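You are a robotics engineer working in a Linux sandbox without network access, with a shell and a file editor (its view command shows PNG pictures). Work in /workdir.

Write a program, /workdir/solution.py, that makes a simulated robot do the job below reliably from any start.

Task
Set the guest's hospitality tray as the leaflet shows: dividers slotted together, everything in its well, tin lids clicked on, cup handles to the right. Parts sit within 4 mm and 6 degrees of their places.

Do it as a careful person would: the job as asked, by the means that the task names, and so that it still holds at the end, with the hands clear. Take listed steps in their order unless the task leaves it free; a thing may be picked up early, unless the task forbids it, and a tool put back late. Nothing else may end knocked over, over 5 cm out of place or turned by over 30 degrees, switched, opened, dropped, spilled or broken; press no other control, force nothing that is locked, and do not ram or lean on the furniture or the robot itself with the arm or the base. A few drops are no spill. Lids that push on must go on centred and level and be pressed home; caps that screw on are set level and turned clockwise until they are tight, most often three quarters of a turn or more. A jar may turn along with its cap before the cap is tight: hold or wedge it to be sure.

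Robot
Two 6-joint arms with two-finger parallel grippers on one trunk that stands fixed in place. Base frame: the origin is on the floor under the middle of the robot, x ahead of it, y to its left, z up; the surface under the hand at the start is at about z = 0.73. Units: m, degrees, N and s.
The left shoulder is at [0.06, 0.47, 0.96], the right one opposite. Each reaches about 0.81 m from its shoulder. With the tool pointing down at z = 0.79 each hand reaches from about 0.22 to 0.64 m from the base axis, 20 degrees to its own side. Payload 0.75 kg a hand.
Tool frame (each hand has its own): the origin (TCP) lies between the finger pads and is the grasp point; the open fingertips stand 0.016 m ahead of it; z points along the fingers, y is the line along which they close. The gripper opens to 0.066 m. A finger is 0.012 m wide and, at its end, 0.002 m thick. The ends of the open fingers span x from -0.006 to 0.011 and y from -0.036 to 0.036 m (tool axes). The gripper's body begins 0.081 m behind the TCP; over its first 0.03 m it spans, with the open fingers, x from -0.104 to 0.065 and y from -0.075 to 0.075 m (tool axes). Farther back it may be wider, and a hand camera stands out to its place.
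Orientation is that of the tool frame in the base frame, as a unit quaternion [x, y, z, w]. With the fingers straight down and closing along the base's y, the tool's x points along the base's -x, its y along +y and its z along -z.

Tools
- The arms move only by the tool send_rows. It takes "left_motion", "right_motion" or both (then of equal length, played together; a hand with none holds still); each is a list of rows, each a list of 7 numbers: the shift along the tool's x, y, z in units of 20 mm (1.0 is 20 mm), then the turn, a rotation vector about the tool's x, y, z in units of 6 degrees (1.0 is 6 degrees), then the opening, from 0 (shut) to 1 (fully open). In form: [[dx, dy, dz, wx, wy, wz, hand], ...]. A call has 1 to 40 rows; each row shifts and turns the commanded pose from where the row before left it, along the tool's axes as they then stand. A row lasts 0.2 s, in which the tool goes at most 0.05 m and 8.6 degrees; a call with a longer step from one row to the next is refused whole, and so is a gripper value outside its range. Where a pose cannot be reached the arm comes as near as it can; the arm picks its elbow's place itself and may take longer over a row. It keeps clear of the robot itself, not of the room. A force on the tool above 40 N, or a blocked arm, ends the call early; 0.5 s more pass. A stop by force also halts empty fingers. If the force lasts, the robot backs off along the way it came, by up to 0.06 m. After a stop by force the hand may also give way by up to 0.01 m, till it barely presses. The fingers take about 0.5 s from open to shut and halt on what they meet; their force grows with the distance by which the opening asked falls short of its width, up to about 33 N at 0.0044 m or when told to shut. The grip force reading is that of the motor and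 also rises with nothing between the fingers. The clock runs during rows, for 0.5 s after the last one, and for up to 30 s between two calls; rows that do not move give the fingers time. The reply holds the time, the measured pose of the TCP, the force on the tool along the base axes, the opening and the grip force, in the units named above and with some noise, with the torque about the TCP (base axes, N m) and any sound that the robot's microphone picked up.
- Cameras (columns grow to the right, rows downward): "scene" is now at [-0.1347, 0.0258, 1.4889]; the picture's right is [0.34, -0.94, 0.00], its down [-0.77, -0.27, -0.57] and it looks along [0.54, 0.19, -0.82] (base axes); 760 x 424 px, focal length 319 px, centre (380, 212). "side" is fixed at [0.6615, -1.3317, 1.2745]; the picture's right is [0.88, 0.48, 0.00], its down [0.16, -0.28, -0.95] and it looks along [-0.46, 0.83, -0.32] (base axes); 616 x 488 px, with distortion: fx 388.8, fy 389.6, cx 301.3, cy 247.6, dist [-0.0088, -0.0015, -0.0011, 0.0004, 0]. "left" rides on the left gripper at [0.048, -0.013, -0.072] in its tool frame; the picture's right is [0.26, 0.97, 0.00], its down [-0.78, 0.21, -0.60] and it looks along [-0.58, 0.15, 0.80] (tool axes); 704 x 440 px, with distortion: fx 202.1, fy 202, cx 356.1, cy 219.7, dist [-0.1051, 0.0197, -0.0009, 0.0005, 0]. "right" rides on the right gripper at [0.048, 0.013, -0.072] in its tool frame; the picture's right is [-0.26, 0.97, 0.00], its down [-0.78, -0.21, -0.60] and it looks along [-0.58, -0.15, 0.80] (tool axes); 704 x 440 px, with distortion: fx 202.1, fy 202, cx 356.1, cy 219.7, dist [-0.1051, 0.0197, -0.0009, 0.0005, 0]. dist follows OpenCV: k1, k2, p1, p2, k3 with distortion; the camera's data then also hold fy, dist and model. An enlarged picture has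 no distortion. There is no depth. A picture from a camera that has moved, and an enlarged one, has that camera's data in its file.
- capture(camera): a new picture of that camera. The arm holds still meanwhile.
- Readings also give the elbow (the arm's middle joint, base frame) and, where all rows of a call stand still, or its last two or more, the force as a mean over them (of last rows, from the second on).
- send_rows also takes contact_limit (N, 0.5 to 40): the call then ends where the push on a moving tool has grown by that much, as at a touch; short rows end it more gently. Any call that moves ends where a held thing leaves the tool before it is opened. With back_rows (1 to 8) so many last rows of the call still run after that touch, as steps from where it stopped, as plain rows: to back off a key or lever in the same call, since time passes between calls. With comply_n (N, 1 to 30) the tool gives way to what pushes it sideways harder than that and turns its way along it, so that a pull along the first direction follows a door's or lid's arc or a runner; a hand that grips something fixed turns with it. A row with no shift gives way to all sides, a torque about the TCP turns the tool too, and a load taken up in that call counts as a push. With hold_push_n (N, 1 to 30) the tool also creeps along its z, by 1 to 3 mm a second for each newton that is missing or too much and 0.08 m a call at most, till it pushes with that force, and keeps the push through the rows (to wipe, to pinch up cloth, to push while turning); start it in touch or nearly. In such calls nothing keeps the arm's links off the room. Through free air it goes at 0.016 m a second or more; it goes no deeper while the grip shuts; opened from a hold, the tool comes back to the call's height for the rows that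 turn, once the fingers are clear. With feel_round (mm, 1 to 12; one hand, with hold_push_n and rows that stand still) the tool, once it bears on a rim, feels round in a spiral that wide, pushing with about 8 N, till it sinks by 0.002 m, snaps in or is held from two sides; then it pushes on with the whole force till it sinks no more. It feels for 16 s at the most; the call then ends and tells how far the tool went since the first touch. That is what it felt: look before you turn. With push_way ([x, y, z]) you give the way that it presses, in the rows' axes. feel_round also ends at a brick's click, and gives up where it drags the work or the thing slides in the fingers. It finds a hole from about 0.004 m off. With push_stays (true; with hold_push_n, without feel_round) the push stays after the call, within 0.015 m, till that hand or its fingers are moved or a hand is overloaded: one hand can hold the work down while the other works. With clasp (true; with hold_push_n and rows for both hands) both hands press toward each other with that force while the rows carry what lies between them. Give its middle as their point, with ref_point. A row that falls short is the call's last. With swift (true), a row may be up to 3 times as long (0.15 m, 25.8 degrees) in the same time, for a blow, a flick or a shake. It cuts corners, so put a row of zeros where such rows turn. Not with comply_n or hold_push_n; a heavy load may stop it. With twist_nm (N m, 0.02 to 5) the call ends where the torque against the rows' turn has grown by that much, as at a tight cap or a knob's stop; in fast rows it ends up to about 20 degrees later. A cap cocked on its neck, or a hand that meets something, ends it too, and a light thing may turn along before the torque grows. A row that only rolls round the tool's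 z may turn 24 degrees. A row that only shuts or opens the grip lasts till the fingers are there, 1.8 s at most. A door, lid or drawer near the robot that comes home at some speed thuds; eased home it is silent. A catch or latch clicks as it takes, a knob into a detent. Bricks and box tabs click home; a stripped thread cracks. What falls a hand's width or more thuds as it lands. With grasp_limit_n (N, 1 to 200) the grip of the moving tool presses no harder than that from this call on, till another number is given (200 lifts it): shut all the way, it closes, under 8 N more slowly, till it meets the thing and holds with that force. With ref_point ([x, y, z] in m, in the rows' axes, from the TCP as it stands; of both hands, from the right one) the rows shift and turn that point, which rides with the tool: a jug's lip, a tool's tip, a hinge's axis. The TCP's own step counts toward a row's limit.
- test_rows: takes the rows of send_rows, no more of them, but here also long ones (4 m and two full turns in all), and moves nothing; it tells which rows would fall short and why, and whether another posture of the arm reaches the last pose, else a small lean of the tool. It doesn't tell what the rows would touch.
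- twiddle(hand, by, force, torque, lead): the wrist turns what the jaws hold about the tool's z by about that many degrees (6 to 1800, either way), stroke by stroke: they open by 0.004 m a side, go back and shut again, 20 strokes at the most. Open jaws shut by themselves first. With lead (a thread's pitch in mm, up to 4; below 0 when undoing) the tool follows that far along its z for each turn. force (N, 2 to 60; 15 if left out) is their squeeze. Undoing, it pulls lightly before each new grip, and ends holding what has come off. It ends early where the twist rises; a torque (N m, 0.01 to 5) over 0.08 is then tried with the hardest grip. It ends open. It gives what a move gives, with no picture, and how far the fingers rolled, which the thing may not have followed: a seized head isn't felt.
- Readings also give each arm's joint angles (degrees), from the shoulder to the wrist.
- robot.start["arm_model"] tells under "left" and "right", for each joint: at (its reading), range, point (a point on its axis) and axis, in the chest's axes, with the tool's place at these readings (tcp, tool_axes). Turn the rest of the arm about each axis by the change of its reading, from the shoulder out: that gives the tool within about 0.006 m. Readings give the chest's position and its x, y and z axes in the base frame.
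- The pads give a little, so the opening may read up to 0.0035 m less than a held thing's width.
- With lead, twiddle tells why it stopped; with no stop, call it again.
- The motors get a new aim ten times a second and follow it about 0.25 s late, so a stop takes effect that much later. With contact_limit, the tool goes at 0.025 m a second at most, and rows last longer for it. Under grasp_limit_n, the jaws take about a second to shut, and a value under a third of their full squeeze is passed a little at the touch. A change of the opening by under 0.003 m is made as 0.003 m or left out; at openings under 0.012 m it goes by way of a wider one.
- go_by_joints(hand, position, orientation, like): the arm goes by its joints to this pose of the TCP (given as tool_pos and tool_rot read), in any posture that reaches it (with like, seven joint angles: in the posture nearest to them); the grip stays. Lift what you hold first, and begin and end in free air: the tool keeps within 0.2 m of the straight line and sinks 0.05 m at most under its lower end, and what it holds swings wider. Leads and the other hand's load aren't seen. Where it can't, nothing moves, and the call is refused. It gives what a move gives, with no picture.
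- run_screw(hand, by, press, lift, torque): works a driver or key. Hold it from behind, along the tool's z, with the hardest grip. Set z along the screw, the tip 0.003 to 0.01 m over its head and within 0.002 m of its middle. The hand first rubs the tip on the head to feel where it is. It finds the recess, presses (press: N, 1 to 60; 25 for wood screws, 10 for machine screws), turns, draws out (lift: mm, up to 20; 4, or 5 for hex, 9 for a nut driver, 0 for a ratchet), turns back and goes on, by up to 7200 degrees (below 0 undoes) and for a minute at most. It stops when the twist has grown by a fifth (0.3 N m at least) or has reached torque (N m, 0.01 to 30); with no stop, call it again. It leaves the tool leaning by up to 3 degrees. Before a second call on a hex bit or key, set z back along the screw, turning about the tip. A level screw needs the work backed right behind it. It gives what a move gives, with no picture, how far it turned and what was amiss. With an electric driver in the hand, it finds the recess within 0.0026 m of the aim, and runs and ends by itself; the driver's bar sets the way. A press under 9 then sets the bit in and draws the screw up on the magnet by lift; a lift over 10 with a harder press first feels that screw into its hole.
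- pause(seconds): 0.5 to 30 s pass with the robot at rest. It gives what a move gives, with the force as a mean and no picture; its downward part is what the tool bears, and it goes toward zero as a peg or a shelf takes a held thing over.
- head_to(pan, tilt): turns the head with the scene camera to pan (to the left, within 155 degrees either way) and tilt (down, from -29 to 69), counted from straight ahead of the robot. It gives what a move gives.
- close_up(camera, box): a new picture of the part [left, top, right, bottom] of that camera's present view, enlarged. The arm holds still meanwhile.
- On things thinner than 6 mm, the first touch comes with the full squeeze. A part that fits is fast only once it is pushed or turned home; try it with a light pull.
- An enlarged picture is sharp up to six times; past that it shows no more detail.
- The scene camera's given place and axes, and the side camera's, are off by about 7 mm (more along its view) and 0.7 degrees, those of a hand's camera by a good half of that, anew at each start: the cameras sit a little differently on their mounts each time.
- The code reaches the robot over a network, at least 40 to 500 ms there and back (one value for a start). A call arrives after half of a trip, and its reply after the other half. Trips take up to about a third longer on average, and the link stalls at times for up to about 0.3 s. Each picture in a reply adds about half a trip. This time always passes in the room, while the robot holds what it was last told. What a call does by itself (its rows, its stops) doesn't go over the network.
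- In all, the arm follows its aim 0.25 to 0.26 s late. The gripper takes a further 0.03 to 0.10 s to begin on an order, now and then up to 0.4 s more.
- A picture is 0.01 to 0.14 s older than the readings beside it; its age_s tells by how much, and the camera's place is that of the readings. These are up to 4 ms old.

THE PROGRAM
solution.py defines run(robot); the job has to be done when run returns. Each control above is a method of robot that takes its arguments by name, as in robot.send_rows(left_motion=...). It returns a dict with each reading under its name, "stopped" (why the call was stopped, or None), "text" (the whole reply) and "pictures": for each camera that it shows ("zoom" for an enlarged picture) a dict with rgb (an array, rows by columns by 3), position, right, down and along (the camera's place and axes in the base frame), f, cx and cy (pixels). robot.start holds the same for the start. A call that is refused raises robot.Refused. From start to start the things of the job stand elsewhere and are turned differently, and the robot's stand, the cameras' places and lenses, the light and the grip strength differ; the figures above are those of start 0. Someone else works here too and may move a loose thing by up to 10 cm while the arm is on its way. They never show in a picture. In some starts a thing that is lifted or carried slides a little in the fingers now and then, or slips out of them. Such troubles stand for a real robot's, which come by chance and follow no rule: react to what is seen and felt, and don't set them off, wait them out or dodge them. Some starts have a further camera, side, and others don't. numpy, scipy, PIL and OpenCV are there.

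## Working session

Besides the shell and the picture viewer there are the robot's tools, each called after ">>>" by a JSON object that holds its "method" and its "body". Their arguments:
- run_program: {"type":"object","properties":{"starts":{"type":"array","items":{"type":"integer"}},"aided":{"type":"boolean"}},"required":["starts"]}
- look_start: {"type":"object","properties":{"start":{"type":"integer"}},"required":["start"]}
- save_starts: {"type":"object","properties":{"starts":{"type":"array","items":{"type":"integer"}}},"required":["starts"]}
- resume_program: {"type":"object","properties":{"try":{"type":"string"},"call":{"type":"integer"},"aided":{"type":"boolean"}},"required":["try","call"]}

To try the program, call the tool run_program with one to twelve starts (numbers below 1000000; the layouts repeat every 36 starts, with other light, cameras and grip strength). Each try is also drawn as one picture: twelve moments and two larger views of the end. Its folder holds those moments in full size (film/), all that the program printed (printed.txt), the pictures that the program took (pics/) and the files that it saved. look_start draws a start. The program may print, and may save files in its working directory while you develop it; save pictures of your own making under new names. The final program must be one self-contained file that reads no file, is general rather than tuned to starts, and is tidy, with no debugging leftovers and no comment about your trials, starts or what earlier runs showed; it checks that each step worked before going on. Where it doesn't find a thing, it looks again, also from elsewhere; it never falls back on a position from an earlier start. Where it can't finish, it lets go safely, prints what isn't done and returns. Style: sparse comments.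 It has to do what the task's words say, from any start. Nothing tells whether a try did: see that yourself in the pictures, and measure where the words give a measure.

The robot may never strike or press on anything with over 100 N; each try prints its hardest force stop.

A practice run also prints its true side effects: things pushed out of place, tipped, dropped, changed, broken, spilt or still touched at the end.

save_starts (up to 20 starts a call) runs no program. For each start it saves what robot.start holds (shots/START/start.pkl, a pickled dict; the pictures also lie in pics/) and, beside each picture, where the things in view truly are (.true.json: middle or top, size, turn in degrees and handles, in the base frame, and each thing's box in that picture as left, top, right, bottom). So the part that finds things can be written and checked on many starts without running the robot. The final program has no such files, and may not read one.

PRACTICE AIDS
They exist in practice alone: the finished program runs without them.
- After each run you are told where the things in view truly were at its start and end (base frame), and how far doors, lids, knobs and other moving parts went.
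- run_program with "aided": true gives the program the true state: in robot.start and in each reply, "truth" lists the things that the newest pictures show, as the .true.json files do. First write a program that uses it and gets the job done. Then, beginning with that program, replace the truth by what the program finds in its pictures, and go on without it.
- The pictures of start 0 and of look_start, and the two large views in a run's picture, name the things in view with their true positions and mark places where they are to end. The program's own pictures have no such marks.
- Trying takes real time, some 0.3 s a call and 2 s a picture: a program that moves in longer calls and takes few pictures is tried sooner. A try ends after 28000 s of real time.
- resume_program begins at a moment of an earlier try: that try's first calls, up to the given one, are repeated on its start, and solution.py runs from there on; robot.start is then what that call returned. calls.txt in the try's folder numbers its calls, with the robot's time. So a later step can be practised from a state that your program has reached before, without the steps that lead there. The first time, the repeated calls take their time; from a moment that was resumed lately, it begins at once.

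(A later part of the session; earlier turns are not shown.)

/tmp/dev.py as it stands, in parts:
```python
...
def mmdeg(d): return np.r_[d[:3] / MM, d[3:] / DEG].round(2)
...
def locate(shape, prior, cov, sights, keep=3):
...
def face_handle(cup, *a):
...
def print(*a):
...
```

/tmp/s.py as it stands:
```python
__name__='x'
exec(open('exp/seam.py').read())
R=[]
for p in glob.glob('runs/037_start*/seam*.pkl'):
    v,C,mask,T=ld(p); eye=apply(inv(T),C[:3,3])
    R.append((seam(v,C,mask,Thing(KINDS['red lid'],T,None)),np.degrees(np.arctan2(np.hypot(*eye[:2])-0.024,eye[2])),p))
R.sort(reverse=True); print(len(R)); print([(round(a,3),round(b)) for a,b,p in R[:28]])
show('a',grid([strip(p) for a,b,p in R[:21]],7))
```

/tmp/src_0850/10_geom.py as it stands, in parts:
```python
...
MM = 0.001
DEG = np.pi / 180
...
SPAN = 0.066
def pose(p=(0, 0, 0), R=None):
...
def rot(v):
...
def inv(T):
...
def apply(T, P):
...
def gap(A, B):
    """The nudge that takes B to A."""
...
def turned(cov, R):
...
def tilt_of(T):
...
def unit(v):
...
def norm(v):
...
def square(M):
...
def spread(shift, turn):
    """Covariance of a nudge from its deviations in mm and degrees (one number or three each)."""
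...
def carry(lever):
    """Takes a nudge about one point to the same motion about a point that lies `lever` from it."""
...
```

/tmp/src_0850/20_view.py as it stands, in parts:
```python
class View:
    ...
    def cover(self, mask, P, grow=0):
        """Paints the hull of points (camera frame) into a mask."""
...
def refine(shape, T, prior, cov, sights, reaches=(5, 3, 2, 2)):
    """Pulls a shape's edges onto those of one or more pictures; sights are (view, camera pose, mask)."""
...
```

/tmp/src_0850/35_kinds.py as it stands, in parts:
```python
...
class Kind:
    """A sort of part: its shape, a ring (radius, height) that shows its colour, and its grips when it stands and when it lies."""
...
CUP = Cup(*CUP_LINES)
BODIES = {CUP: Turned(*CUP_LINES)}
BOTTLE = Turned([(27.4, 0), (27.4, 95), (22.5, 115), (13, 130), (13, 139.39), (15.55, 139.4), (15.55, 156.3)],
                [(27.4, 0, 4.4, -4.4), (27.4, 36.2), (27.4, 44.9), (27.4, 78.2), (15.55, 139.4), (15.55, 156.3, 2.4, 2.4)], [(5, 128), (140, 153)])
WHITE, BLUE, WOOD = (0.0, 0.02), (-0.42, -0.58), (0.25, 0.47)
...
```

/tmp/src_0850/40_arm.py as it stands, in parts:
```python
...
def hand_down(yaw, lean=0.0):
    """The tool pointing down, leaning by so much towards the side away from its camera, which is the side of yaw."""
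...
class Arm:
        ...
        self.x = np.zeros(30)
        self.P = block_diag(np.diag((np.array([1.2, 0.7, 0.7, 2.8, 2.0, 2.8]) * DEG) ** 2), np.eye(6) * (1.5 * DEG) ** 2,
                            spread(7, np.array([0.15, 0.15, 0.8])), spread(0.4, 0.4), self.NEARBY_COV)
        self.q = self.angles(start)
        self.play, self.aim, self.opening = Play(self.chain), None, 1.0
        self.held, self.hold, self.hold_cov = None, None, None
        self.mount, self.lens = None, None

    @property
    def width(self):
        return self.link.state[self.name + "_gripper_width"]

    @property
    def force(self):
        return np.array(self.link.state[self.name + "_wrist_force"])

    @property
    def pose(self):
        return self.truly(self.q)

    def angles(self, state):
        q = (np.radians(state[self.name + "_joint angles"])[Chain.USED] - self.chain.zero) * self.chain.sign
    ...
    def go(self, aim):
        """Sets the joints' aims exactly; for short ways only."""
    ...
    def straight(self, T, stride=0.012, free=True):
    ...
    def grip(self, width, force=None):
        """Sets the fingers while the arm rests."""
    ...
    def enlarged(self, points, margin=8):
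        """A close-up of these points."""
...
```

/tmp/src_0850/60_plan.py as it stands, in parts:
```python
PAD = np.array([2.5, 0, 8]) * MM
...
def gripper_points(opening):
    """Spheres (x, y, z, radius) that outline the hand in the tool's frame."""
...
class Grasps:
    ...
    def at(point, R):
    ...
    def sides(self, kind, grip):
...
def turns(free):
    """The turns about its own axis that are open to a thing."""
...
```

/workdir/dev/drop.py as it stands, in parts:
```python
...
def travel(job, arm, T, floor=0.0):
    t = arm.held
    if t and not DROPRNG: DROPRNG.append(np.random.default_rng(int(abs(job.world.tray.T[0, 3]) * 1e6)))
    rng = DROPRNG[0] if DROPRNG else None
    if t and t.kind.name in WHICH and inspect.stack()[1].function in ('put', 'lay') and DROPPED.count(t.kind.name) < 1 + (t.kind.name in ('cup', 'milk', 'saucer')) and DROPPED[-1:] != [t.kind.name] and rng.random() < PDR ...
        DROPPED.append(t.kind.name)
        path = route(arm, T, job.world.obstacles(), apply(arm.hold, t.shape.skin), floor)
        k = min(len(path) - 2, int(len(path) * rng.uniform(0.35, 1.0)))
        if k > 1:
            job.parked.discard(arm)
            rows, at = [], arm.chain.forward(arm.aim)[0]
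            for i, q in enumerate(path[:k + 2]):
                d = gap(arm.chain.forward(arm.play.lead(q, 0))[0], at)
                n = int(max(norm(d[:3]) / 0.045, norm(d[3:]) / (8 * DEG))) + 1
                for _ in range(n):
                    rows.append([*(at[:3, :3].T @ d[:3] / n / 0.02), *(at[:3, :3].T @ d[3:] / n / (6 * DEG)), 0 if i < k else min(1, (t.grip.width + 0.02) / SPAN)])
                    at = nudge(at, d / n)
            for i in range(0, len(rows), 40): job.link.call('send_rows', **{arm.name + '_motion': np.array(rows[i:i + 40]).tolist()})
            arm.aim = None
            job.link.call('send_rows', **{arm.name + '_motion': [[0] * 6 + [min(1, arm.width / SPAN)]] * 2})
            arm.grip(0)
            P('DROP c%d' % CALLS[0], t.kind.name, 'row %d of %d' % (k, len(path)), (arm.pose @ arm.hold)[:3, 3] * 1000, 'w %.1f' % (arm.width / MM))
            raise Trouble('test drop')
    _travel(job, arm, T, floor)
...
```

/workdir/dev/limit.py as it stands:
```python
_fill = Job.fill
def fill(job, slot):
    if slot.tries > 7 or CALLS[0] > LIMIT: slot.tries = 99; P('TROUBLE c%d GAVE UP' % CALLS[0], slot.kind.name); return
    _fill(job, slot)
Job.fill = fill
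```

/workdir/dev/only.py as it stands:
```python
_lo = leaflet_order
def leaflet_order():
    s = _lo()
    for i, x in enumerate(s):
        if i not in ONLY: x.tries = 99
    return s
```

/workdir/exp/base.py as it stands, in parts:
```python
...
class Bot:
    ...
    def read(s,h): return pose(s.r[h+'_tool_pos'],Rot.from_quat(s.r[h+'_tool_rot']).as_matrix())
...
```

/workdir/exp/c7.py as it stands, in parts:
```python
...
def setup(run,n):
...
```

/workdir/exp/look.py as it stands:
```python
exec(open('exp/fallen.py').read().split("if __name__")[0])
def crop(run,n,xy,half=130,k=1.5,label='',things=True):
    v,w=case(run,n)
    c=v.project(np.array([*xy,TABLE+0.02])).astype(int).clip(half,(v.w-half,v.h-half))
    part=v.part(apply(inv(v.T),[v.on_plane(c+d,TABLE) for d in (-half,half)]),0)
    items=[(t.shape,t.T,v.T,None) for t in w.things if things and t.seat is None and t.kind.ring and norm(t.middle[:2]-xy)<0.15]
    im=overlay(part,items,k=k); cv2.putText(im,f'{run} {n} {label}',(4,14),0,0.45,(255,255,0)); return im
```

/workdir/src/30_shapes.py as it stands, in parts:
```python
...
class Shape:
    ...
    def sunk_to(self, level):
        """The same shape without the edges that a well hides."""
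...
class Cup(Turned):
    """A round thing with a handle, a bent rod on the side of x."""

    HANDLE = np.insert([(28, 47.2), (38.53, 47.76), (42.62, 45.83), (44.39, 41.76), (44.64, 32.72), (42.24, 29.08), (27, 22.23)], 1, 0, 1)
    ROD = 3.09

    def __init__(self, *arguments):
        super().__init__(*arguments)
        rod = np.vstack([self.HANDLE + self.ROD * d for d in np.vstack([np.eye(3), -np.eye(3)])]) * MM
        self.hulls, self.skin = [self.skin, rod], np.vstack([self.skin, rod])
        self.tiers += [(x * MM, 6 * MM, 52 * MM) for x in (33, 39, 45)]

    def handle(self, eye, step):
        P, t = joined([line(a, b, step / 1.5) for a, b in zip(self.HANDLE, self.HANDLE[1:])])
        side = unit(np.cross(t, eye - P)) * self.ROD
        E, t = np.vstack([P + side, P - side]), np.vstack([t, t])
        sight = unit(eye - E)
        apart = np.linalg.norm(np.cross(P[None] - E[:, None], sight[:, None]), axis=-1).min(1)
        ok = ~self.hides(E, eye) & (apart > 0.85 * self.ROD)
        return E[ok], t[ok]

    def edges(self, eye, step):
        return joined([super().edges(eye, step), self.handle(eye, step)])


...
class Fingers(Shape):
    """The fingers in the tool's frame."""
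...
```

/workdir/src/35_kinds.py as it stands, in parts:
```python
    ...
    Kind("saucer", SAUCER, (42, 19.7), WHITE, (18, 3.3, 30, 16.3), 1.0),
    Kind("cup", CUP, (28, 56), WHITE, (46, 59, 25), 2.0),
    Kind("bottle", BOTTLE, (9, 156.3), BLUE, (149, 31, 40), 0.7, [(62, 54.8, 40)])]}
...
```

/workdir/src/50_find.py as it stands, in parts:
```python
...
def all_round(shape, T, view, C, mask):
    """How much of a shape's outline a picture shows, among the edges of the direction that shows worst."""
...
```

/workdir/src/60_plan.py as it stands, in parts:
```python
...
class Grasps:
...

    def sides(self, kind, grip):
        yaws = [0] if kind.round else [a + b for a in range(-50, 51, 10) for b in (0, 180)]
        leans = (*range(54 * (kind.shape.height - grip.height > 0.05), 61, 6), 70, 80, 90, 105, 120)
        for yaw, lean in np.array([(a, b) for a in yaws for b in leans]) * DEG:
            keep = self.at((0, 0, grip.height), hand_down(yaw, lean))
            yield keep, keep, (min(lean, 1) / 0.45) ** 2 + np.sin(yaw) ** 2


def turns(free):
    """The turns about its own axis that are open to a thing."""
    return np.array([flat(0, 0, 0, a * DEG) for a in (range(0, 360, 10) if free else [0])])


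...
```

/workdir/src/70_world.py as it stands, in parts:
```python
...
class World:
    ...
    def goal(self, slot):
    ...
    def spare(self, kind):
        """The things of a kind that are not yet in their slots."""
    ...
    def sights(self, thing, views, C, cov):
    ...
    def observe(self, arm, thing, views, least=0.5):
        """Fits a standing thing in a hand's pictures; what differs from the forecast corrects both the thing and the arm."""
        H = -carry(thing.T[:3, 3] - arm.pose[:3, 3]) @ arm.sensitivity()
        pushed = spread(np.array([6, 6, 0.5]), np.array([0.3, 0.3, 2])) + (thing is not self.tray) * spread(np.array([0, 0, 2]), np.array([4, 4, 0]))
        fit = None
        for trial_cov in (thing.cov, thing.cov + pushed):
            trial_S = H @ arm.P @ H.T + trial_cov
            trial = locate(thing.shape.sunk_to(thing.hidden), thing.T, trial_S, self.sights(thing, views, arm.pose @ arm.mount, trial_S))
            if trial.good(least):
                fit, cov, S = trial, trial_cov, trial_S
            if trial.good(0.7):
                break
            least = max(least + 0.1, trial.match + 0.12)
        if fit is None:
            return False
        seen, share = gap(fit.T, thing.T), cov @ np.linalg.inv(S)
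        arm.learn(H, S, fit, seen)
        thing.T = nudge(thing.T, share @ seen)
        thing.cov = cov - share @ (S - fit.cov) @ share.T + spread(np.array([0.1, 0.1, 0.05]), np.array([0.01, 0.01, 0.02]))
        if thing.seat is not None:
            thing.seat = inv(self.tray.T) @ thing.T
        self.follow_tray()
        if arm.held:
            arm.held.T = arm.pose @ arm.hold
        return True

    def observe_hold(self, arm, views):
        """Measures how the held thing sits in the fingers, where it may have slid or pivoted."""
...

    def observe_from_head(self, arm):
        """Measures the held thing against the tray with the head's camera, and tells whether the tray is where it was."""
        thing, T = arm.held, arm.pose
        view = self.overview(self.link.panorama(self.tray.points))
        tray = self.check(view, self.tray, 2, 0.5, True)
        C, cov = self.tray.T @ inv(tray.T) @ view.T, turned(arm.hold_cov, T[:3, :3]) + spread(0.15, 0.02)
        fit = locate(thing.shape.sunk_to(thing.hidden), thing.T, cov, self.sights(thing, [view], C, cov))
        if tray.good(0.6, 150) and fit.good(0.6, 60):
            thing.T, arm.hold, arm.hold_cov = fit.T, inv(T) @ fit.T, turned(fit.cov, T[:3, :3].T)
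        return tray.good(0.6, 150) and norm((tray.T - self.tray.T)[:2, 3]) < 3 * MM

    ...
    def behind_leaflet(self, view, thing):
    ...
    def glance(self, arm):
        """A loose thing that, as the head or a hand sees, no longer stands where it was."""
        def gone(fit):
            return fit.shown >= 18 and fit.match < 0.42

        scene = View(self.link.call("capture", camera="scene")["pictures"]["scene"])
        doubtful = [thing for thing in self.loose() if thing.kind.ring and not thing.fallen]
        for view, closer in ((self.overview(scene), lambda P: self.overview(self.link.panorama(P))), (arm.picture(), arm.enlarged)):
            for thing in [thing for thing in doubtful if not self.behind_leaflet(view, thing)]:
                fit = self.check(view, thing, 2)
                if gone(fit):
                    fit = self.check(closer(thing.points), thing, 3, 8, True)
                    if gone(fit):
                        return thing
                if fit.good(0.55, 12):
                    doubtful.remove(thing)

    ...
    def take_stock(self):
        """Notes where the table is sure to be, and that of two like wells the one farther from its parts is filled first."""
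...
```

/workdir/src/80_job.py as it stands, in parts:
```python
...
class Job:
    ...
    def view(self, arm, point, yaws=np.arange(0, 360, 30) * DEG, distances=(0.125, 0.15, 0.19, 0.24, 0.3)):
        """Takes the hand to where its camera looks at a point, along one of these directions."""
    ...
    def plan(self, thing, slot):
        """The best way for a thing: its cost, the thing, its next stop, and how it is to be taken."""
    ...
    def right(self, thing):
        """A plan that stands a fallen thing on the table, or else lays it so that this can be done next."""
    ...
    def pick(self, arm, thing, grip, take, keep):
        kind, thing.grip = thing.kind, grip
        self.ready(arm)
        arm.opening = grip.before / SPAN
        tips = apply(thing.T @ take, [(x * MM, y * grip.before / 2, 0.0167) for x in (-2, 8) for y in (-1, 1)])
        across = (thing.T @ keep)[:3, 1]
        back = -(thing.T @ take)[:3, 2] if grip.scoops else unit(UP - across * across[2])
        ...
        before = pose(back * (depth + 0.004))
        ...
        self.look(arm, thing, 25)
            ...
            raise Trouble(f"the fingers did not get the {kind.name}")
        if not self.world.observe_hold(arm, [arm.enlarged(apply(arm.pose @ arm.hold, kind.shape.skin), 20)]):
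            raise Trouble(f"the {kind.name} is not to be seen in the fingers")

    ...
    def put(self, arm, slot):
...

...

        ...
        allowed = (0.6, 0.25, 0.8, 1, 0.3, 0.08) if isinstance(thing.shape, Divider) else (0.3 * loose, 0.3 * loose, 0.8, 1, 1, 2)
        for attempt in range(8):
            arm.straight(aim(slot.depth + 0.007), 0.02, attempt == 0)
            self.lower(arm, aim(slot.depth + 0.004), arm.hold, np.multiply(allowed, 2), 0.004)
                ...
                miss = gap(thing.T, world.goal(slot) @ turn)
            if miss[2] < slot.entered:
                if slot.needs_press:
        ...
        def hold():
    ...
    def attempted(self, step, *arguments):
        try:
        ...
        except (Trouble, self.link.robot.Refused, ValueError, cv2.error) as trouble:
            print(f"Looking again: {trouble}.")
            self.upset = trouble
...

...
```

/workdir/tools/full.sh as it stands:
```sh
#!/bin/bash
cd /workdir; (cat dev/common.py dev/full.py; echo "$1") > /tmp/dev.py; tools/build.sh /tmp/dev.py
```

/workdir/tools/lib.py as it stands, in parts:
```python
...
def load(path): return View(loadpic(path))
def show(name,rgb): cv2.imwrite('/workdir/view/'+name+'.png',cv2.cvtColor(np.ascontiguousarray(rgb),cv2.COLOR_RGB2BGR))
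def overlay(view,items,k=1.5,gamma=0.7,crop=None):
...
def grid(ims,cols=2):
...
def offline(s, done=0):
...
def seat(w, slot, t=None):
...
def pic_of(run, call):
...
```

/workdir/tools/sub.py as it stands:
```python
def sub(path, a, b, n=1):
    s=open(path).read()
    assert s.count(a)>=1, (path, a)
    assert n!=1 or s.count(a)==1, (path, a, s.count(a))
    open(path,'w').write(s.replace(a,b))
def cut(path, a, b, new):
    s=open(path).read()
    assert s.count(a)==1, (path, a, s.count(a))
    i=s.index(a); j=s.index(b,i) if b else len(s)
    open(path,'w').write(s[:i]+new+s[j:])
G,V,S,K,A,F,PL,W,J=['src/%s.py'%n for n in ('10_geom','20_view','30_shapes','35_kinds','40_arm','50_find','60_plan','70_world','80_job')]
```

```bash
cd /workdir; cat > /tmp/e.py <<'EOF'
exec(open('tools/sub.py').read())
sub(K,'''Kind("cup", CUP, (28, 56), WHITE, (46, 59, 25), 2.0),''','''Kind("cup", CUP, (28, 56), WHITE, (46, 59, 25), 2.0, [(42, 58.5, 33)]),''')
cut(PL,'''    def sides(''','''def turns(''','''    def sides(self, kind, grip):
        limit = 90 if grip not in kind.standing else 50
        yaws = [0] if kind.round else {(a + b) % 360 for a in range(-limit, limit + 1, 10) for b in (0, 180)}
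        leans = (*range(54 * (kind.shape.height - grip.height > 0.05), 61, 6), 70, 80, 90, 105, 120)
        fingers = gripper_points(SPAN - 0.003)[:, :3]
        for yaw, lean in np.array([(a, b) for a in yaws for b in leans]) * DEG:
            keep = self.at((0, 0, grip.height), hand_down(yaw, lean))
            if kind.round or limit == 50 or np.linalg.norm(apply(keep, fingers)[:, None] - Cup.CORE, axis=-1).min() > 0.0062:
                yield keep, keep, (min(lean, 1) / 0.45) ** 2 + np.sin(yaw) ** 2


''')
sub(S,'''    ROD = 3.09
''','''    ROD, CORE = 3.09, np.linspace(HANDLE[:-1], HANDLE[1:], 6).reshape(-1, 3) * MM
''')
sub(J,'''            if miss[2] < slot.entered:''','''            if miss[2] < slot.entered + wedges * 0.0025:''')
sub(J,'''        for attempt in range(8):
            arm.straight(aim''','''        # A bottle that is held by its body cannot swing into its well; it slides in when it is let go.
        wedges = kind.shape is BOTTLE and thing.grip in kind.lying
        for attempt in range(8):
            arm.straight(aim''')
sub(W,'''            for thing in [thing for thing in doubtful if not self.behind_leaflet(view, thing)]:''','''            for thing in [t for t in doubtful if not self.behind_leaflet(view, t) and -unit(t.middle - view.T[:3, 3])[2] > 0.3]:''')
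EOF
python /tmp/e.py; cat > exp/c8.py <<'EOF'
exec(open('tools/lib.py').read())
import time
def one(s):
    rng=np.random.default_rng(s); out=''
    for k in (16,17):
        job=offline(s); w=job.world
        if len(w.things)<21: return s,'-'
        w.take_stock()
        for slot in w.slots[:k]:
            seat(w,slot)
        slot=w.slots[k]; cup=w.spare(slot.kind)[0]; G=w.goal(slot)
        for a in range(0,360,45):
            a=a*DEG; side=rng.choice([-1,1])*rng.uniform(55,70)*DEG
            R=rot((0,0,a))@rot((0,63*DEG,0))@rot((0,0,side))
            mid=G[:3,3]+np.array([np.cos(a),np.sin(a),0])*0.014; mid[2]=0.774
            cup.T=pose(mid-R[:,2]*0.028,R)
            c=min(job.plan(cup,slot)[0],job.right(cup)[0]+5)
            out+=' %3.0f'%c
        out+=' |'
    return s,out
import multiprocessing as mp
cv2.setNumThreads(1)
with mp.get_context('fork').Pool(2) as p:
    for r in p.imap(one,[int(a) for a in sys.argv[1:]],1): print(*r)
EOF
time python exp/c8.py 0 2 3 4 13 18 23 32
```

```text
0    4   4   4  12  11   3   4  11 |   2   6   4  13  11   2   9  10 |
2   11  12   6   6   3   7   4   2 |  13   9   9 inf  10  10   4  10 |
3   12   3   3  10   3  12   8  12 |   9   2   3   6   4   3   9   5 |
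4    5  13   8   2  10  11   4  11 |   8   2   4   6   5   4  10   8 |
13   10   7   4   6   9  10   4  10 |   2   2   5  12   6   6   7   4 |
18   14   3   4   6   3   4   8  14 |   4   7   3  14   5   2   4   4 |
23   10  12   8   4   3 inf   6   6 |  11   2   3  12   3   3  10  12 |
32   13   5   3   4   4  10   8   7 |   6   4   3   6   4   2  10   6 |
real	2m7.359s
user	3m46.769s
sys	0m4.973s
```

```bash
cd /workdir; cat > /tmp/e.py <<'EOF'
exec(open('tools/sub.py').read())
sub(W,'''        fit = None
        for trial_cov in (thing.cov, thing.cov + pushed):
            trial_S = H @ arm.P @ H.T + trial_cov
            trial = locate(thing.shape.sunk_to(thing.hidden), thing.T''','''        about_middle, fit = carry(thing.T[:3, 3] - thing.middle), None
        shape = (BODIES.get(thing.shape, thing.shape) if thing.rolls else thing.shape).sunk_to(thing.hidden)
        own = thing.cov + thing.rolls * about_middle @ spread(0.7, 3) @ about_middle.T
        for trial_cov in (own, own + pushed):
            trial_S = H @ arm.P @ H.T + trial_cov
            trial = locate(shape, thing.T''')
sub(W,'''    def observe_from_head(''','''    def guess_hold(self, arm, view):
        """Finds a thing that was picked up lying, and so may have swung far as the fingers shut."""
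        thing, T, fits = arm.held, arm.pose, []
        body, about_pads = BODIES.get(thing.shape, thing.shape), carry(arm.hold[:3, 3] - PAD)
        cov = turned(about_pads @ spread(2.5, 5) @ about_pads.T, T[:3, :3])
        for pitch, roll in np.array([(a, b) for a in (0, 14, -14, 28, -28) for b in (0, 12, -12)]) * DEG:
            thing.T = T @ pose(PAD, rot((0, pitch, roll))) @ pose(-PAD) @ arm.hold
            sight, = self.sights(thing, [view], T @ arm.mount, cov)
            fit = locate(body, thing.T, cov, [sight], 2)
            fit = refine(body, fit.T, fit.T, cov, [sight])
            fits.append((all_round(body, fit.T, *sight) + fit.match - 0.15 * np.hypot(pitch, roll), fit.T, sight))
        _, thing.T, sight = max(fits, key=lambda found: found[0])
        if thing.shape is CUP:
            face_handle(thing, *sight, True)
        arm.hold = inv(T) @ thing.T

    def observe_from_head(''')
sub(K,'''    @property
    def fallen(self):''','''    @property
    def rolls(self):
        return bool(self.kind.ring) and tilt_of(self.T) > 30 * DEG

    @property
    def fallen(self):''')
sub(J,'''        if not self.world.observe_hold(arm, [arm.enlarged(apply(arm.pose @ arm.hold, kind.shape.skin), 20)]):
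''','''        view = arm.enlarged(apply(arm.pose @ arm.hold, kind.shape.skin), 50 if thing.rolls else 20)
        if thing.rolls:
            self.world.guess_hold(arm, view)
        if not self.world.observe_hold(arm, [view]):
''')
EOF
python /tmp/e.py; grep -n "def enlarged" -A14 src/40_arm.py;  grep -n "def picture" -A12 src/40_arm.py; grep -n "thing.T = \|held.T = " src/40_arm.py
```

```text
348:    def enlarged(self, points, margin=8):
349-        """A close-up of these points."""
350-        uv = self.lens.pixels(apply(inv(self.pose @ self.mount), points))
351-        zoom = View(self.link.call("close_up", camera=self.name, box=self.lens.box(uv, margin))["pictures"]["zoom"])
352-        return self.blinded(zoom)
353-
354-    def blinded(self, view):
355-        view.T = self.pose @ self.mount
356-        for hull in Fingers(self.width).hulls:
357-            view.cover(view.blind, apply(inv(self.mount), hull), view.f[0] / 50)
358-        return view
359-
360-
361-class Link:
362-    """The way to the robot; it keeps the newest readings."""
337:    def picture(self):
338-        """A picture of the hand's camera, with the fingers marked as blind. The first ones show where the camera sits."""
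339-        view = View(self.link.call("capture", camera=self.name)["pictures"][self.name])
340-        if self.mount is None:
341-            told = inv(self.chain.forward(self.q)[0]) @ view.told
342-            fit = locate(Fingers(self.width), np.eye(4), spread(np.array([3.5, 3.5, 5]), 0.35), [(view, told, None)], keep=5)
343-            if not fit.good(0.7):
344-                raise Trouble(f"the {self.name} camera does not show its fingers")
345-            self.mount, self.lens = inv(fit.T) @ told, view
346-        return self.blinded(view)
347-
348-    def enlarged(self, points, margin=8):
349-        """A close-up of these points."""
```

```bash
cd /workdir; cat > exp/c9.py <<'EOF'
exec(open('exp/c7.py').read().split("if __name__")[0])
class FA: pass
ims=[]
for run,n,c0,c1,wid in (('043_start4',834,849,868,56.8),('043_start5',849,0,888,55.8)):
    job,w,v=setup(run,n)
    t=[t for t in w.things if t.kind.name=='cup' and t.fallen][0]
    view=load(pic_of(run,c1))
    side='right' if 'start4' in run else 'left'
    mount=pose((0.048,0.013 if side=='right' else -0.013,-0.072),square(np.array([[-0.26,0.97,0],[-0.78,-0.21,-0.6],[-0.58,-0.15,0.8]] if side=='right' else [[0.26,0.97,0],[-0.78,0.21,-0.6],[-0.58,0.15,0.8]]).T))
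    a=FA(); a.mount=mount; a.pose=view.T@inv(mount); a.held=t
    for hull in Fingers(wid*MM).hulls: view.cover(view.blind,apply(inv(mount),hull),view.f[0]/50)
    g=job.grasps[t.kind.standing[0]]; want=np.array([3.65,4.35,52.17] if side=='right' else [-4.92,-2.84,52.17])*MM
    k=g.keep[np.linalg.norm(g.keep[:,:3,3]-want,axis=1).argmin()]; a.hold=inv(k); a.hold_cov=spread(1,1.5)
    w.things=[w.tray,t]
    ims.append(overlay(view,[(CUP,a.pose@a.hold,view.T,None)],k=0.65))
    t0=time.time(); w.guess_hold(a,view); ok=w.observe_hold(a,[view]); print(ok,mmdeg(gap(a.hold,inv(k))),'%.0f s'%(time.time()-t0))
    ims.append(overlay(view,[(CUP,a.pose@a.hold,view.T,None)],k=0.65))
show('a',grid(ims,2))
EOF
python exp/c9.py
```

```text
True [  6.25   1.22 -24.95  83.99  22.54  18.89] 3 s
False [  6.77  14.84  -6.1  -90.3   -1.27 -29.36] 2 s
```

View /workdir/view/a.png

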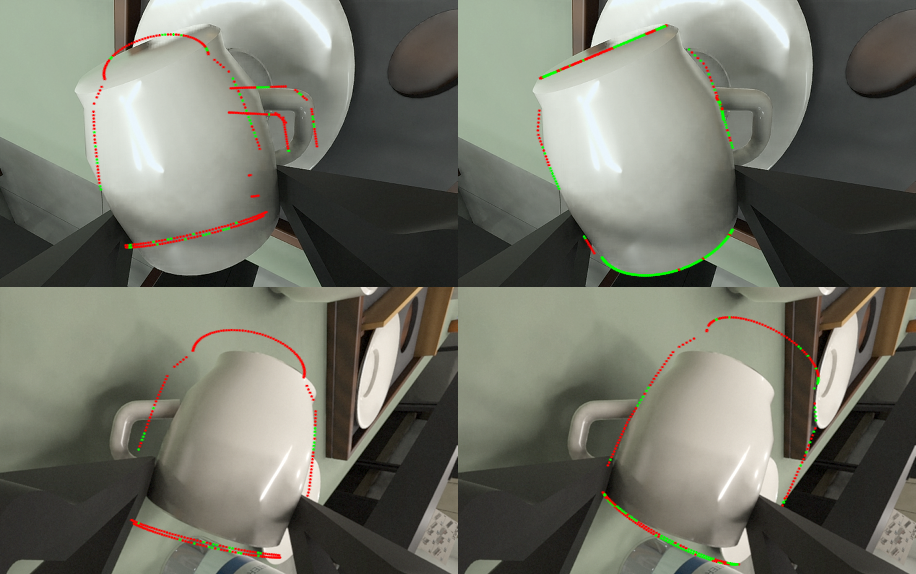

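```bash
cd /workdir; cat > /tmp/e.py <<'EOF'
exec(open('tools/sub.py').read())
sub(W,'(0, 14, -14, 28, -28) for b','range(-39, 40, 13) for b')
sub(W,'''            fit = locate(body, thing.T, cov, [sight], 2)
            fit = refine(body, fit.T, fit.T, cov, [sight])
''','''            fit = locate(body, locate(body, thing.T, cov, [sight], 2).T, cov, [sight], 2)
''')
EOF
python /tmp/e.py; python exp/c9.py; sed -i "s/DROPPED.count(t.kind.name) < 1 + (t.kind.name in ('cup', 'milk', 'saucer')) and DROPPED\[-1:\] != \[t.kind.name\]/(t.kind.name, SLOTNOW[0]) not in DROPPED/; s/DROPPED.append(t.kind.name)/DROPPED.append((t.kind.name, SLOTNOW[0]))/" dev/drop.py; cat >> dev/drop.py <<'EOF'
SLOTNOW = [None]
_fill2 = Job.fill
def fill2(job, slot):
    SLOTNOW[0] = id(slot); _fill2(job, slot)
Job.fill = fill2
EOF
tools/full.sh "LIMIT=850
$(cat dev/limit.py)
ONLY=(14,15,16,17,18,19)
$(cat dev/only.py)
PDROP=0.8
WHICH=('cup','bottle')
$(cat dev/drop.py)"
```

```text
True [   6.25    1.21  -24.95 -163.52    9.54  -42.79] 5 s
True [-1.53  9.47 10.54 52.9  12.3  32.48] 4 s
2774 solution.py
```

>>> {"method": "run_program", "body": {"starts": [6,11,13,21]}}

```text
start 6: the program ran to its end; ended at 1049 s after 888 calls; force stops 0; side effects: none; picture: runs/044_start6/film.png
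truly, at the start (base frame, m): hospitality tray middle [0.401, -0.045, 0.743], turned -90.0 degrees; long divider middle [0.577, -0.017, 0.751], turned -97.0 degrees; short divider middle [0.418, -0.289, 0.751], turned 1.0 degrees; strong coffee capsule middle [0.292, -0.333, 0.744], turned 71.0 degrees; strong coffee capsule middle [0.284, -0.503, 0.744], turned -136.0 degrees; mild coffee capsule middle [0.356, -0.532, 0.744], turned -22.0 degrees; mild coffee capsule middle [0.66, -0.418, 0.744], turned -102.0 degrees; milk portion middle [0.529, -0.357, 0.743], turned -92.0 degrees; milk portion middle [0.357, -0.402, 0.743], turned -100.0 degrees; green tea tin middle [0.535, -0.429, 0.76], turned -96.0 degrees; breakfast tea tin middle [0.567, -0.273, 0.76], turned 26.0 degrees; sugar bowl middle [0.556, 0.461, 0.753], turned 107.0 degrees; sugar bowl lid middle [0.597, 0.313, 0.744], turned -2.0 degrees; saucer middle [0.316, 0.246, 0.74], turned -77.0 degrees; coffee cup middle [0.448, 0.208, 0.758], turned 13.0 degrees; saucer middle [0.327, 0.405, 0.74], turned -35.0 degrees
truly, at the end (base frame, m): hospitality tray middle [0.401, -0.045, 0.743], turned -90.0 degrees; long divider middle [0.611, -0.082, 0.739], turned -87.0 degrees; short divider middle [0.418, -0.289, 0.751], turned 1.0 degrees; strong coffee capsule middle [0.292, -0.333, 0.744], turned 71.0 degrees; strong coffee capsule middle [0.284, -0.503, 0.744], turned -136.0 degrees; mild coffee capsule middle [0.356, -0.532, 0.744], turned -22.0 degrees; mild coffee capsule middle [0.66, -0.418, 0.744], turned -102.0 degrees; milk portion middle [0.529, -0.357, 0.743], turned -92.0 degrees; milk portion middle [0.357, -0.402, 0.743], turned -100.0 degrees; green tea tin middle [0.535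, -0.429, 0.76], turned -96.0 degrees; breakfast tea tin middle [0.567, -0.273, 0.76], turned 26.0 degrees; sugar bowl middle [0.556, 0.461, 0.753], turned 107.0 degrees; sugar bowl lid middle [0.597, 0.314, 0.744], turned -2.0 degrees; saucer middle [0.354, 0.071, 0.748], turned -82.0 degrees; coffee cup middle [0.355, 0.061, 0.773], turned -90.0 degrees; saucer middle [0.355, -0.068, 0.748], turned 9.0 degrees
Not done: long divider, short divider, strong capsule, strong capsule, mild capsule, mild capsule, milk, milk, green tin, red tin, sugar bowl, green lid, red lid, sugar lid

start 11: the program ran to its end; ended at 850 s after 690 calls; force stops 0; side effects: none; picture: runs/044_start11/film.png
truly, at the start (base frame, m): hospitality tray middle [0.386, 0.066, 0.743], turned -91.0 degrees; long divider middle [0.564, -0.006, 0.751], turned -101.0 degrees; short divider middle [0.388, -0.157, 0.751], turned 1.0 degrees; strong coffee capsule middle [0.479, -0.329, 0.744], turned -76.0 degrees; strong coffee capsule middle [0.492, -0.43, 0.744], turned 174.0 degrees; mild coffee capsule middle [0.305, -0.404, 0.744], turned 75.0 degrees; mild coffee capsule middle [0.311, -0.299, 0.744], turned 152.0 degrees; milk portion middle [0.547, -0.356, 0.743], turned 166.0 degrees; milk portion middle [0.671, -0.226, 0.743], turned 121.0 degrees; green tea tin middle [0.542, -0.293, 0.76], turned -89.0 degrees; breakfast tea tin middle [0.559, -0.218, 0.76], turned -96.0 degrees; sugar bowl middle [0.632, 0.496, 0.753], turned -125.0 degrees; sugar bowl lid middle [0.524, 0.566, 0.744], turned -142.0 degrees; saucer middle [0.359, 0.338, 0.74], turned -118.0 degrees; coffee cup middle [0.487, 0.361, 0.758], turned -108.0 degrees; saucer middle [0.366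, 0.505, 0.74], turned -63.0 degrees
truly, at the end (base frame, m): hospitality tray middle [0.386, 0.066, 0.743], turned -92.0 degrees; long divider middle [0.564, -0.006, 0.751], turned -101.0 degrees; short divider middle [0.388, -0.157, 0.751], turned 1.0 degrees; strong coffee capsule middle [0.479, -0.329, 0.744], turned -76.0 degrees; strong coffee capsule middle [0.492, -0.43, 0.744], turned 174.0 degrees; mild coffee capsule middle [0.305, -0.404, 0.744], turned 75.0 degrees; mild coffee capsule middle [0.311, -0.299, 0.744], turned 152.0 degrees; milk portion middle [0.547, -0.356, 0.743], turned 166.0 degrees; milk portion middle [0.671, -0.226, 0.743], turned 121.0 degrees; green tea tin middle [0.542, -0.293, 0.76], turned -89.0 degrees; breakfast tea tin middle [0.559, -0.218, 0.76], turned -96.0 degrees; sugar bowl middle [0.632, 0.496, 0.753], turned -125.0 degrees; sugar bowl lid middle [0.524, 0.566, 0.744], turned -142.0 degrees; saucer middle [0.343, 0.183, 0.748], turned 178.0 degrees; coffee cup middle [0.339, 0.034, 0.773], turned -95.0 degrees; saucer middle [0.34, 0.043, 0.748], turned -63.0 degrees
Not done: long divider, short divider, strong capsule, strong capsule, mild capsule, mild capsule, milk, milk, green tin, red tin, sugar bowl, green lid, red lid, sugar lid, bottle

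start 13: the program ran to its end; ended at 787 s after 665 calls; force stops 0; side effects: none; picture: runs/044_start13/film.png
truly, at the start (base frame, m): hospitality tray middle [0.361, 0.018, 0.743], turned -91.0 degrees; long divider middle [0.535, 0.005, 0.751], turned -79.0 degrees; short divider middle [0.363, -0.207, 0.751], turned 0.0 degrees; strong coffee capsule middle [0.33, -0.3, 0.744], turned -81.0 degrees; strong coffee capsule middle [0.29, -0.396, 0.744], turned 69.0 degrees; mild coffee capsule middle [0.376, -0.426, 0.744], turned -150.0 degrees; mild coffee capsule middle [0.273, -0.262, 0.744], turned -146.0 degrees; milk portion middle [0.4, -0.355, 0.743], turned -119.0 degrees; milk portion middle [0.622, -0.273, 0.743], turned 15.0 degrees; green tea tin middle [0.466, -0.357, 0.76], turned -105.0 degrees; breakfast tea tin middle [0.478, -0.252, 0.76], turned -91.0 degrees; sugar bowl middle [0.532, 0.451, 0.753], turned -135.0 degrees; sugar bowl lid middle [0.411, 0.497, 0.744], turned -172.0 degrees; saucer middle [0.294, 0.288, 0.74], turned -75.0 degrees; coffee cup middle [0.431, 0.265, 0.758], turned 4.0 degrees; saucer middle [0.248, 0.476, 0.74], turned 117.0 degrees
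truly, at the end (base frame, m): hospitality tray middle [0.361, 0.018, 0.743], turned -91.0 degrees; long divider middle [0.569, 0.003, 0.751], turned -100.0 degrees; short divider middle [0.363, -0.207, 0.751], turned 0.0 degrees; strong coffee capsule middle [0.33, -0.3, 0.744], turned -81.0 degrees; strong coffee capsule middle [0.29, -0.396, 0.744], turned 69.0 degrees; mild coffee capsule middle [0.376, -0.426, 0.744], turned -150.0 degrees; mild coffee capsule middle [0.273, -0.262, 0.744], turned -146.0 degrees; milk portion middle [0.4, -0.355, 0.743], turned -119.0 degrees; milk portion middle [0.622, -0.273, 0.743], turned 15.0 degrees; green tea tin middle [0.466, -0.357, 0.76], turned -105.0 degrees; breakfast tea tin middle [0.478, -0.252, 0.76], turned -91.0 degrees; sugar bowl middle [0.532, 0.451, 0.753], turned -135.0 degrees; sugar bowl lid middle [0.411, 0.497, 0.744], turned -172.0 degrees; saucer middle [0.318, 0.135, 0.748], turned -131.0 degrees; coffee cup middle [0.319, 0.124, 0.773], turned -91.0 degrees; saucer middle [0.316, -0.006, 0.748], turned 125.0 degrees
Not done: long divider, short divider, strong capsule, strong capsule, mild capsule, mild capsule, milk, milk, green tin, red tin, sugar bowl, green lid, red lid, sugar lid, bottle

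start 21: the program ran to its end; ended at 792 s after 583 calls; force stops 0; side effects: none; picture: runs/044_start21/film.png
truly, at the start (base frame, m): hospitality tray middle [0.374, -0.029, 0.743], turned -92.0 degrees; long divider middle [0.536, 0.0, 0.751], turned -85.0 degrees; short divider middle [0.362, -0.256, 0.751], turned 8.0 degrees; strong coffee capsule middle [0.267, -0.504, 0.744], turned 54.0 degrees; strong coffee capsule middle [0.662, -0.325, 0.744], turned 7.0 degrees; mild coffee capsule middle [0.332, -0.488, 0.744], turned 80.0 degrees; mild coffee capsule middle [0.596, -0.361, 0.744], turned -37.0 degrees; milk portion middle [0.295, -0.323, 0.743], turned -13.0 degrees; milk portion middle [0.487, -0.471, 0.743], turned 36.0 degrees; green tea tin middle [0.49, -0.386, 0.76], turned -91.0 degrees; breakfast tea tin middle [0.525, -0.261, 0.76], turned -36.0 degrees; sugar bowl middle [0.61, 0.441, 0.753], turned 137.0 degrees; sugar bowl lid middle [0.471, 0.429, 0.744], turned -125.0 degrees; saucer middle [0.29, 0.266, 0.74], turned 102.0 degrees; coffee cup middle [0.433, 0.212, 0.758], turned 10.0 degrees; saucer middle [0.237, 0.41, 0.74], turned 5.0 degrees
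truly, at the end (base frame, m): hospitality tray middle [0.374, -0.029, 0.743], turned -92.0 degrees; long divider middle [0.536, 0.0, 0.751], turned -85.0 degrees; short divider middle [0.362, -0.256, 0.751], turned 8.0 degrees; strong coffee capsule middle [0.267, -0.504, 0.744], turned 54.0 degrees; strong coffee capsule middle [0.662, -0.325, 0.744], turned 7.0 degrees; mild coffee capsule middle [0.332, -0.488, 0.744], turned 80.0 degrees; mild coffee capsule middle [0.596, -0.361, 0.744], turned -37.0 degrees; milk portion middle [0.295, -0.323, 0.743], turned -13.0 degrees; milk portion middle [0.487, -0.471, 0.743], turned 36.0 degrees; green tea tin middle [0.49, -0.386, 0.76], turned -91.0 degrees; breakfast tea tin middle [0.525, -0.261, 0.76], turned -36.0 degrees; sugar bowl middle [0.61, 0.441, 0.753], turned 137.0 degrees; sugar bowl lid middle [0.471, 0.429, 0.744], turned -125.0 degrees; saucer middle [0.332, 0.088, 0.748], turned 73.0 degrees; coffee cup middle [0.332, 0.072, 0.77], turned -47.0 degrees; saucer middle [0.328, -0.052, 0.748], turned 33.0 degrees
Not done: long divider, short divider, strong capsule, strong capsule, mild capsule, mild capsule, milk, milk, green tin, red tin, sugar bowl, green lid, red lid, sugar lid, cup
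```

```bash
cd /workdir; for s in 6 11 13 21; do echo == $s; grep -E "^DROP|TROUBLE|FALLEN.* 0\.[4-9]|PLACED|^PICK|^PUT|!!" runs/044_start$s/out.txt | cut -c1-110 | awk '/^DROP/{f=1} f' | grep -v "^PUT.*tilt 0$\|test drop" | sed 's/ w[0-9]* grasp.*lean/ lean/; s/ q \[.*//; s/Looking again: //' | awk '!(/FALLEN/ && $2==p){print} {p=$2}' | head -42; done
```

```text
== 6
DROP c164 cup row 14 of 21 [389.07 -44.03 821.55] w 0.0
  FALLEN c180 cup 0.92 [419.76  -3.64 773.97] tilt 0
PICK c200 cup right [421.11  -3.45 745.89] lean 6
  PLACED c257 cup [-2.01 -0.06 -0.19 -0.2 ] tilt 0.0 t 290
PICK c266 cup left [438.6  204.59 730.36] lean 0
DROP c288 cup row 10 of 20 [397.42 118.42 789.22] w 0.0
  FALLEN c302 cup 0.85 [453.87 182.98 752.34] tilt 86
  FALLEN c308 cup 0.69 [451.3  181.7  756.66] tilt 83
PICK c308 cup left [437.37 157.14 754.09] lean 49
  MISPLACED c360 cup [ 1.03 -0.4  -0.77 27.33] tilt 0.2 t 433
PICK c360 cup left [356.74  68.78 744.46] lean 0
  PLACED c416 cup [ 0.48  0.32 -0.75 -0.1 ] tilt 0.1 t 485
PICK c416 bottle left [673.27 411.21 730.15] lean 12
   !! 439 send_rows None ['heard: thud']
DROP c441 bottle row 19 of 39 [576.87 194.16 873.22] w 0.0
  FALLEN c455 bottle 0.65 [626.39 142.24 751.96] tilt 95
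  FALLEN c458 bottle 0.63 [626.68 137.64 752.37] tilt 91
PICK c458 bottle left [628.4  215.22 752.22] lean 31
PUT c486 bottle [-357.1   -37.82   27.24] tilt 90
  MISPLACED c508 bottle [-4.63  2.25 -2.63 -0.03] tilt 89.8 t 628
PICK c511 bottle left [366.3  315.41 755.56] lean 37
  MISPLACED c572 bottle [ 2.72 -0.18  3.51 29.84] tilt 0.7 t 694
PICK c572 bottle left [461.4   27.33 741.11] lean 12
TROUBLE c575 the bottle is not where it was.
  FALLEN c589 bottle 0.73 [453.13  17.75 761.86] tilt 90
  MISPLACED c605 cup [ 1.25 -0.45 -0.54 17.23] tilt 0.1 t 750
PICK c605 cup left [355.95  68.32 744.72] lean 0
  PLACED c656 cup [ 0.8  -0.29 -0.71 -0.11] tilt 0.1 t 796
PICK c659 bottle right [427.93  94.2  772.26] lean 38
  MISPLACED c722 bottle [ -0.79   0.23   3.06 -70.24] tilt 0.1 t 875
PICK c722 bottle left [461.27  31.15 740.68] lean 12
  PLACED c773 bottle [  0.31   0.77   1.14 -69.46] tilt 0.2 t 930
PICK c773 bottle left [694.56 293.75 730.2 ] lean 24
DROP c798 bottle row 10 of 16 [518.02 119.54 771.8 ] w 0.0
PICK c813 bottle left [583.37 169.09 730.09] lean 12
  PLACED c874 bottle [ 0.5   0.36  1.07 76.46] tilt 0.2 t 1034
TROUBLE c888 Not done: long divider, short divider, strong capsule, strong capsule, mild capsule, mild capsule
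== 11
DROP c176 cup row 16 of 33 [469.5  217.13 813.25] w 0.0
PICK c198 cup left [491.47 363.91 730.21] lean 0
  PLACED c247 cup [-0.5  -0.53 -0.62 -3.38] tilt 0.1 t 291
PICK c256 cup left [480.56 270.18 730.02] lean 0
  PLACED c310 cup [ 2.66  0.17 -0.32 -0.31] tilt 0.1 t 361
PICK c310 bottle left [579.34 295.27 730.15] lean 0
  PLACED c371 bottle [ 0.64  1.01  0.57 70.13] tilt 0.1 t 423
PICK c371 bottle left [697.93 370.58 730.21] lean 18
DROP c393 bottle row 11 of 14 [484.21 206.1  764.85] w 0.0
  FALLEN c408 bottle 0.82 [483.02 238.61 769.34] tilt 90
PICK c411 bottle left [552.88 236.17 779.92] lean 37
  MISPLACED c478 bottle [  0.6   -0.07   2.7  139.25] tilt 0.1 t 560
PICK c478 bottle left [450.95 198.02 740.26] lean 0
TROUBLE c481 the bottle is not where it was.
   !! 482 send_rows None ['heard: thud']
  FALLEN c495 bottle 0.76 [471.6  190.06 771.45] tilt 95
PICK c498 bottle left [408.54 237.89 782.37] lean 28
PUT c526 bottle [-330.8    43.49   33.99] tilt 86
  MISPLACED c553 bottle [ -0.56  -4.04 -10.3   -0.96] tilt 89.4 t 663
PICK c556 bottle left [437.33 390.03 754.98] lean 37
  MISPLACED c612 bottle [ 0.26 -0.29  2.76  9.68] tilt 0.1 t 731
PICK c612 bottle left [450.59 198.41 740.29] lean 0
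TROUBLE c615 the bottle is not where it was.
  FALLEN c629 bottle 0.67 [466.6  189.53 775.3 ] tilt 96
PICK c633 bottle left [403.95 234.26 782.72] lean 29
PUT c656 bottle [-327.77   47.36   33.46] tilt 86
  MISPLACED c677 bottle [ 7.63 -5.32 -8.    0.07] tilt 89.4 t 836
TROUBLE c677 GAVE UP bottle
  FALLEN c690 bottle 0.79 [487.39 445.83 750.61] tilt 91
TROUBLE c690 Not done: long divider, short divider, strong capsule, strong capsule, mild capsule, mild capsule
== 13
DROP c161 cup row 21 of 23 [316.31 -14.87 777.38] w 0.0
  PLACED c194 cup [ 1.32  2.51 -0.12  3.57] tilt 0.1 t 207
PICK c205 cup left [419.97 258.15 729.64] lean 0
DROP c231 cup row 12 of 19 [341.14 154.67 777.27] w 3.4
  FALLEN c245 cup 0.92 [359.39 170.47 785.86] tilt 5
PICK c260 cup left [357.91 169.81 757.91] lean 5
  PLACED c308 cup [ 0.98  0.44 -0.56 -0.24] tilt 0.2 t 327
PICK c308 bottle left [550.33 245.29 730.09] lean 0
  PLACED c366 bottle [-0.31 -0.19  1.12 60.19] tilt 0.3 t 374
PICK c366 bottle left [632.11 531.4  730.27] lean 6
DROP c394 bottle row 11 of 14 [449.73 169.34 851.47] w 0.0
  FALLEN c409 bottle 0.78 [493.95 302.34 755.9 ] tilt 92
  FALLEN c413 bottle 0.66 [496.94 302.33 753.33] tilt 89
PICK c413 bottle left [484.61 223.78 751.41] lean 31
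  MISPLACED c479 bottle [   0.13   -0.04    2.88 -120.38] tilt 0.1 t 503
PICK c479 bottle left [421.77 149.83 740.48] lean 0
TROUBLE c482 the bottle is not where it was.
   !! 483 send_rows None ['heard: thud']
  FALLEN c497 bottle 0.61 [571.94 234.3  748.95] tilt 96
  FALLEN c500 bottle 0.59 [570.57 227.65 751.9 ] tilt 90
PICK c500 bottle left [562.81 305.45 751.74] lean 33
  MISPLACED c559 bottle [-0.3  -0.66  3.1  29.74] tilt 0.1 t 622
PICK c559 bottle left [421.36 150.2  740.71] lean 0
TROUBLE c562 the bottle is not where it was.
   !! 563 send_rows None ['heard: thud']
  FALLEN c577 bottle 0.58 [594.87 263.76 748.25] tilt 98
  FALLEN c580 bottle 0.62 [592.09 255.26 752.42] tilt 90
PICK c580 bottle left [590.37 333.38 752.15] lean 36
  MISPLACED c641 bottle [ 0.69 -0.05  2.89 29.87] tilt 0.1 t 742
PICK c641 bottle left [421.88 149.13 740.48] lean 0
TROUBLE c644 the bottle is not where it was.
  FALLEN c658 bottle 0.61 [590.37 256.84 750.56] tilt 99
TROUBLE c658 GAVE UP bottle
TROUBLE c665 Not done: long divider, short divider, strong capsule, strong capsule, mild capsule, mild capsule
== 21
DROP c241 cup row 14 of 20 [347.15 100.07 787.97] w 0.0
  FALLEN c255 cup 0.81 [321.49  76.29 776.29] tilt 63
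TROUBLE c262 the cup is out of reach.
  FALLEN c276 cup 0.81 [321.59  76.3  776.13] tilt 63
TROUBLE c282 the cup is out of reach.
  FALLEN c296 cup 0.79 [321.62  76.28 776.08] tilt 63
TROUBLE c302 the cup is out of reach.
  FALLEN c316 cup 0.78 [321.46  76.31 776.37] tilt 63
TROUBLE c320 the cup is out of reach.
  FALLEN c335 cup 0.81 [321.59  76.3  776.13] tilt 63
TROUBLE c339 the cup is out of reach.
  FALLEN c354 cup 0.82 [321.56  76.3  776.18] tilt 63
TROUBLE c358 the cup is out of reach.
  FALLEN c372 cup 0.82 [321.55  76.3  776.19] tilt 63
TROUBLE c372 GAVE UP cup
PICK c372 bottle left [536.72 237.28 730.14] lean 6
DROP c399 bottle row 14 of 16 [436.49  38.93 770.24] w 0.0
  FALLEN c414 cup 0.78 [321.47  76.34 776.42] tilt 63
PICK c414 bottle left [443.62  43.78 730.31] lean 6
  PLACED c476 bottle [ 1.39  1.46  1.63 97.87] tilt 0.0 t 678
PICK c476 bottle left [635.26 274.83 730.1 ] lean 12
DROP c500 bottle row 8 of 23 [609.9  242.99 795.63] w 0.0
  FALLEN c515 cup 0.81 [321.55  76.41 776.35] tilt 63
PICK c515 bottle left [631.58 270.43 730.1 ] lean 12
  PLACED c570 bottle [ 1.38  1.79  1.03 68.11] tilt 0.1 t 780
  FALLEN c583 cup 0.81 [321.72  76.42 776.08] tilt 63
TROUBLE c583 Not done: long divider, short divider, strong capsule, strong capsule, mild capsule, mild capsule
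```

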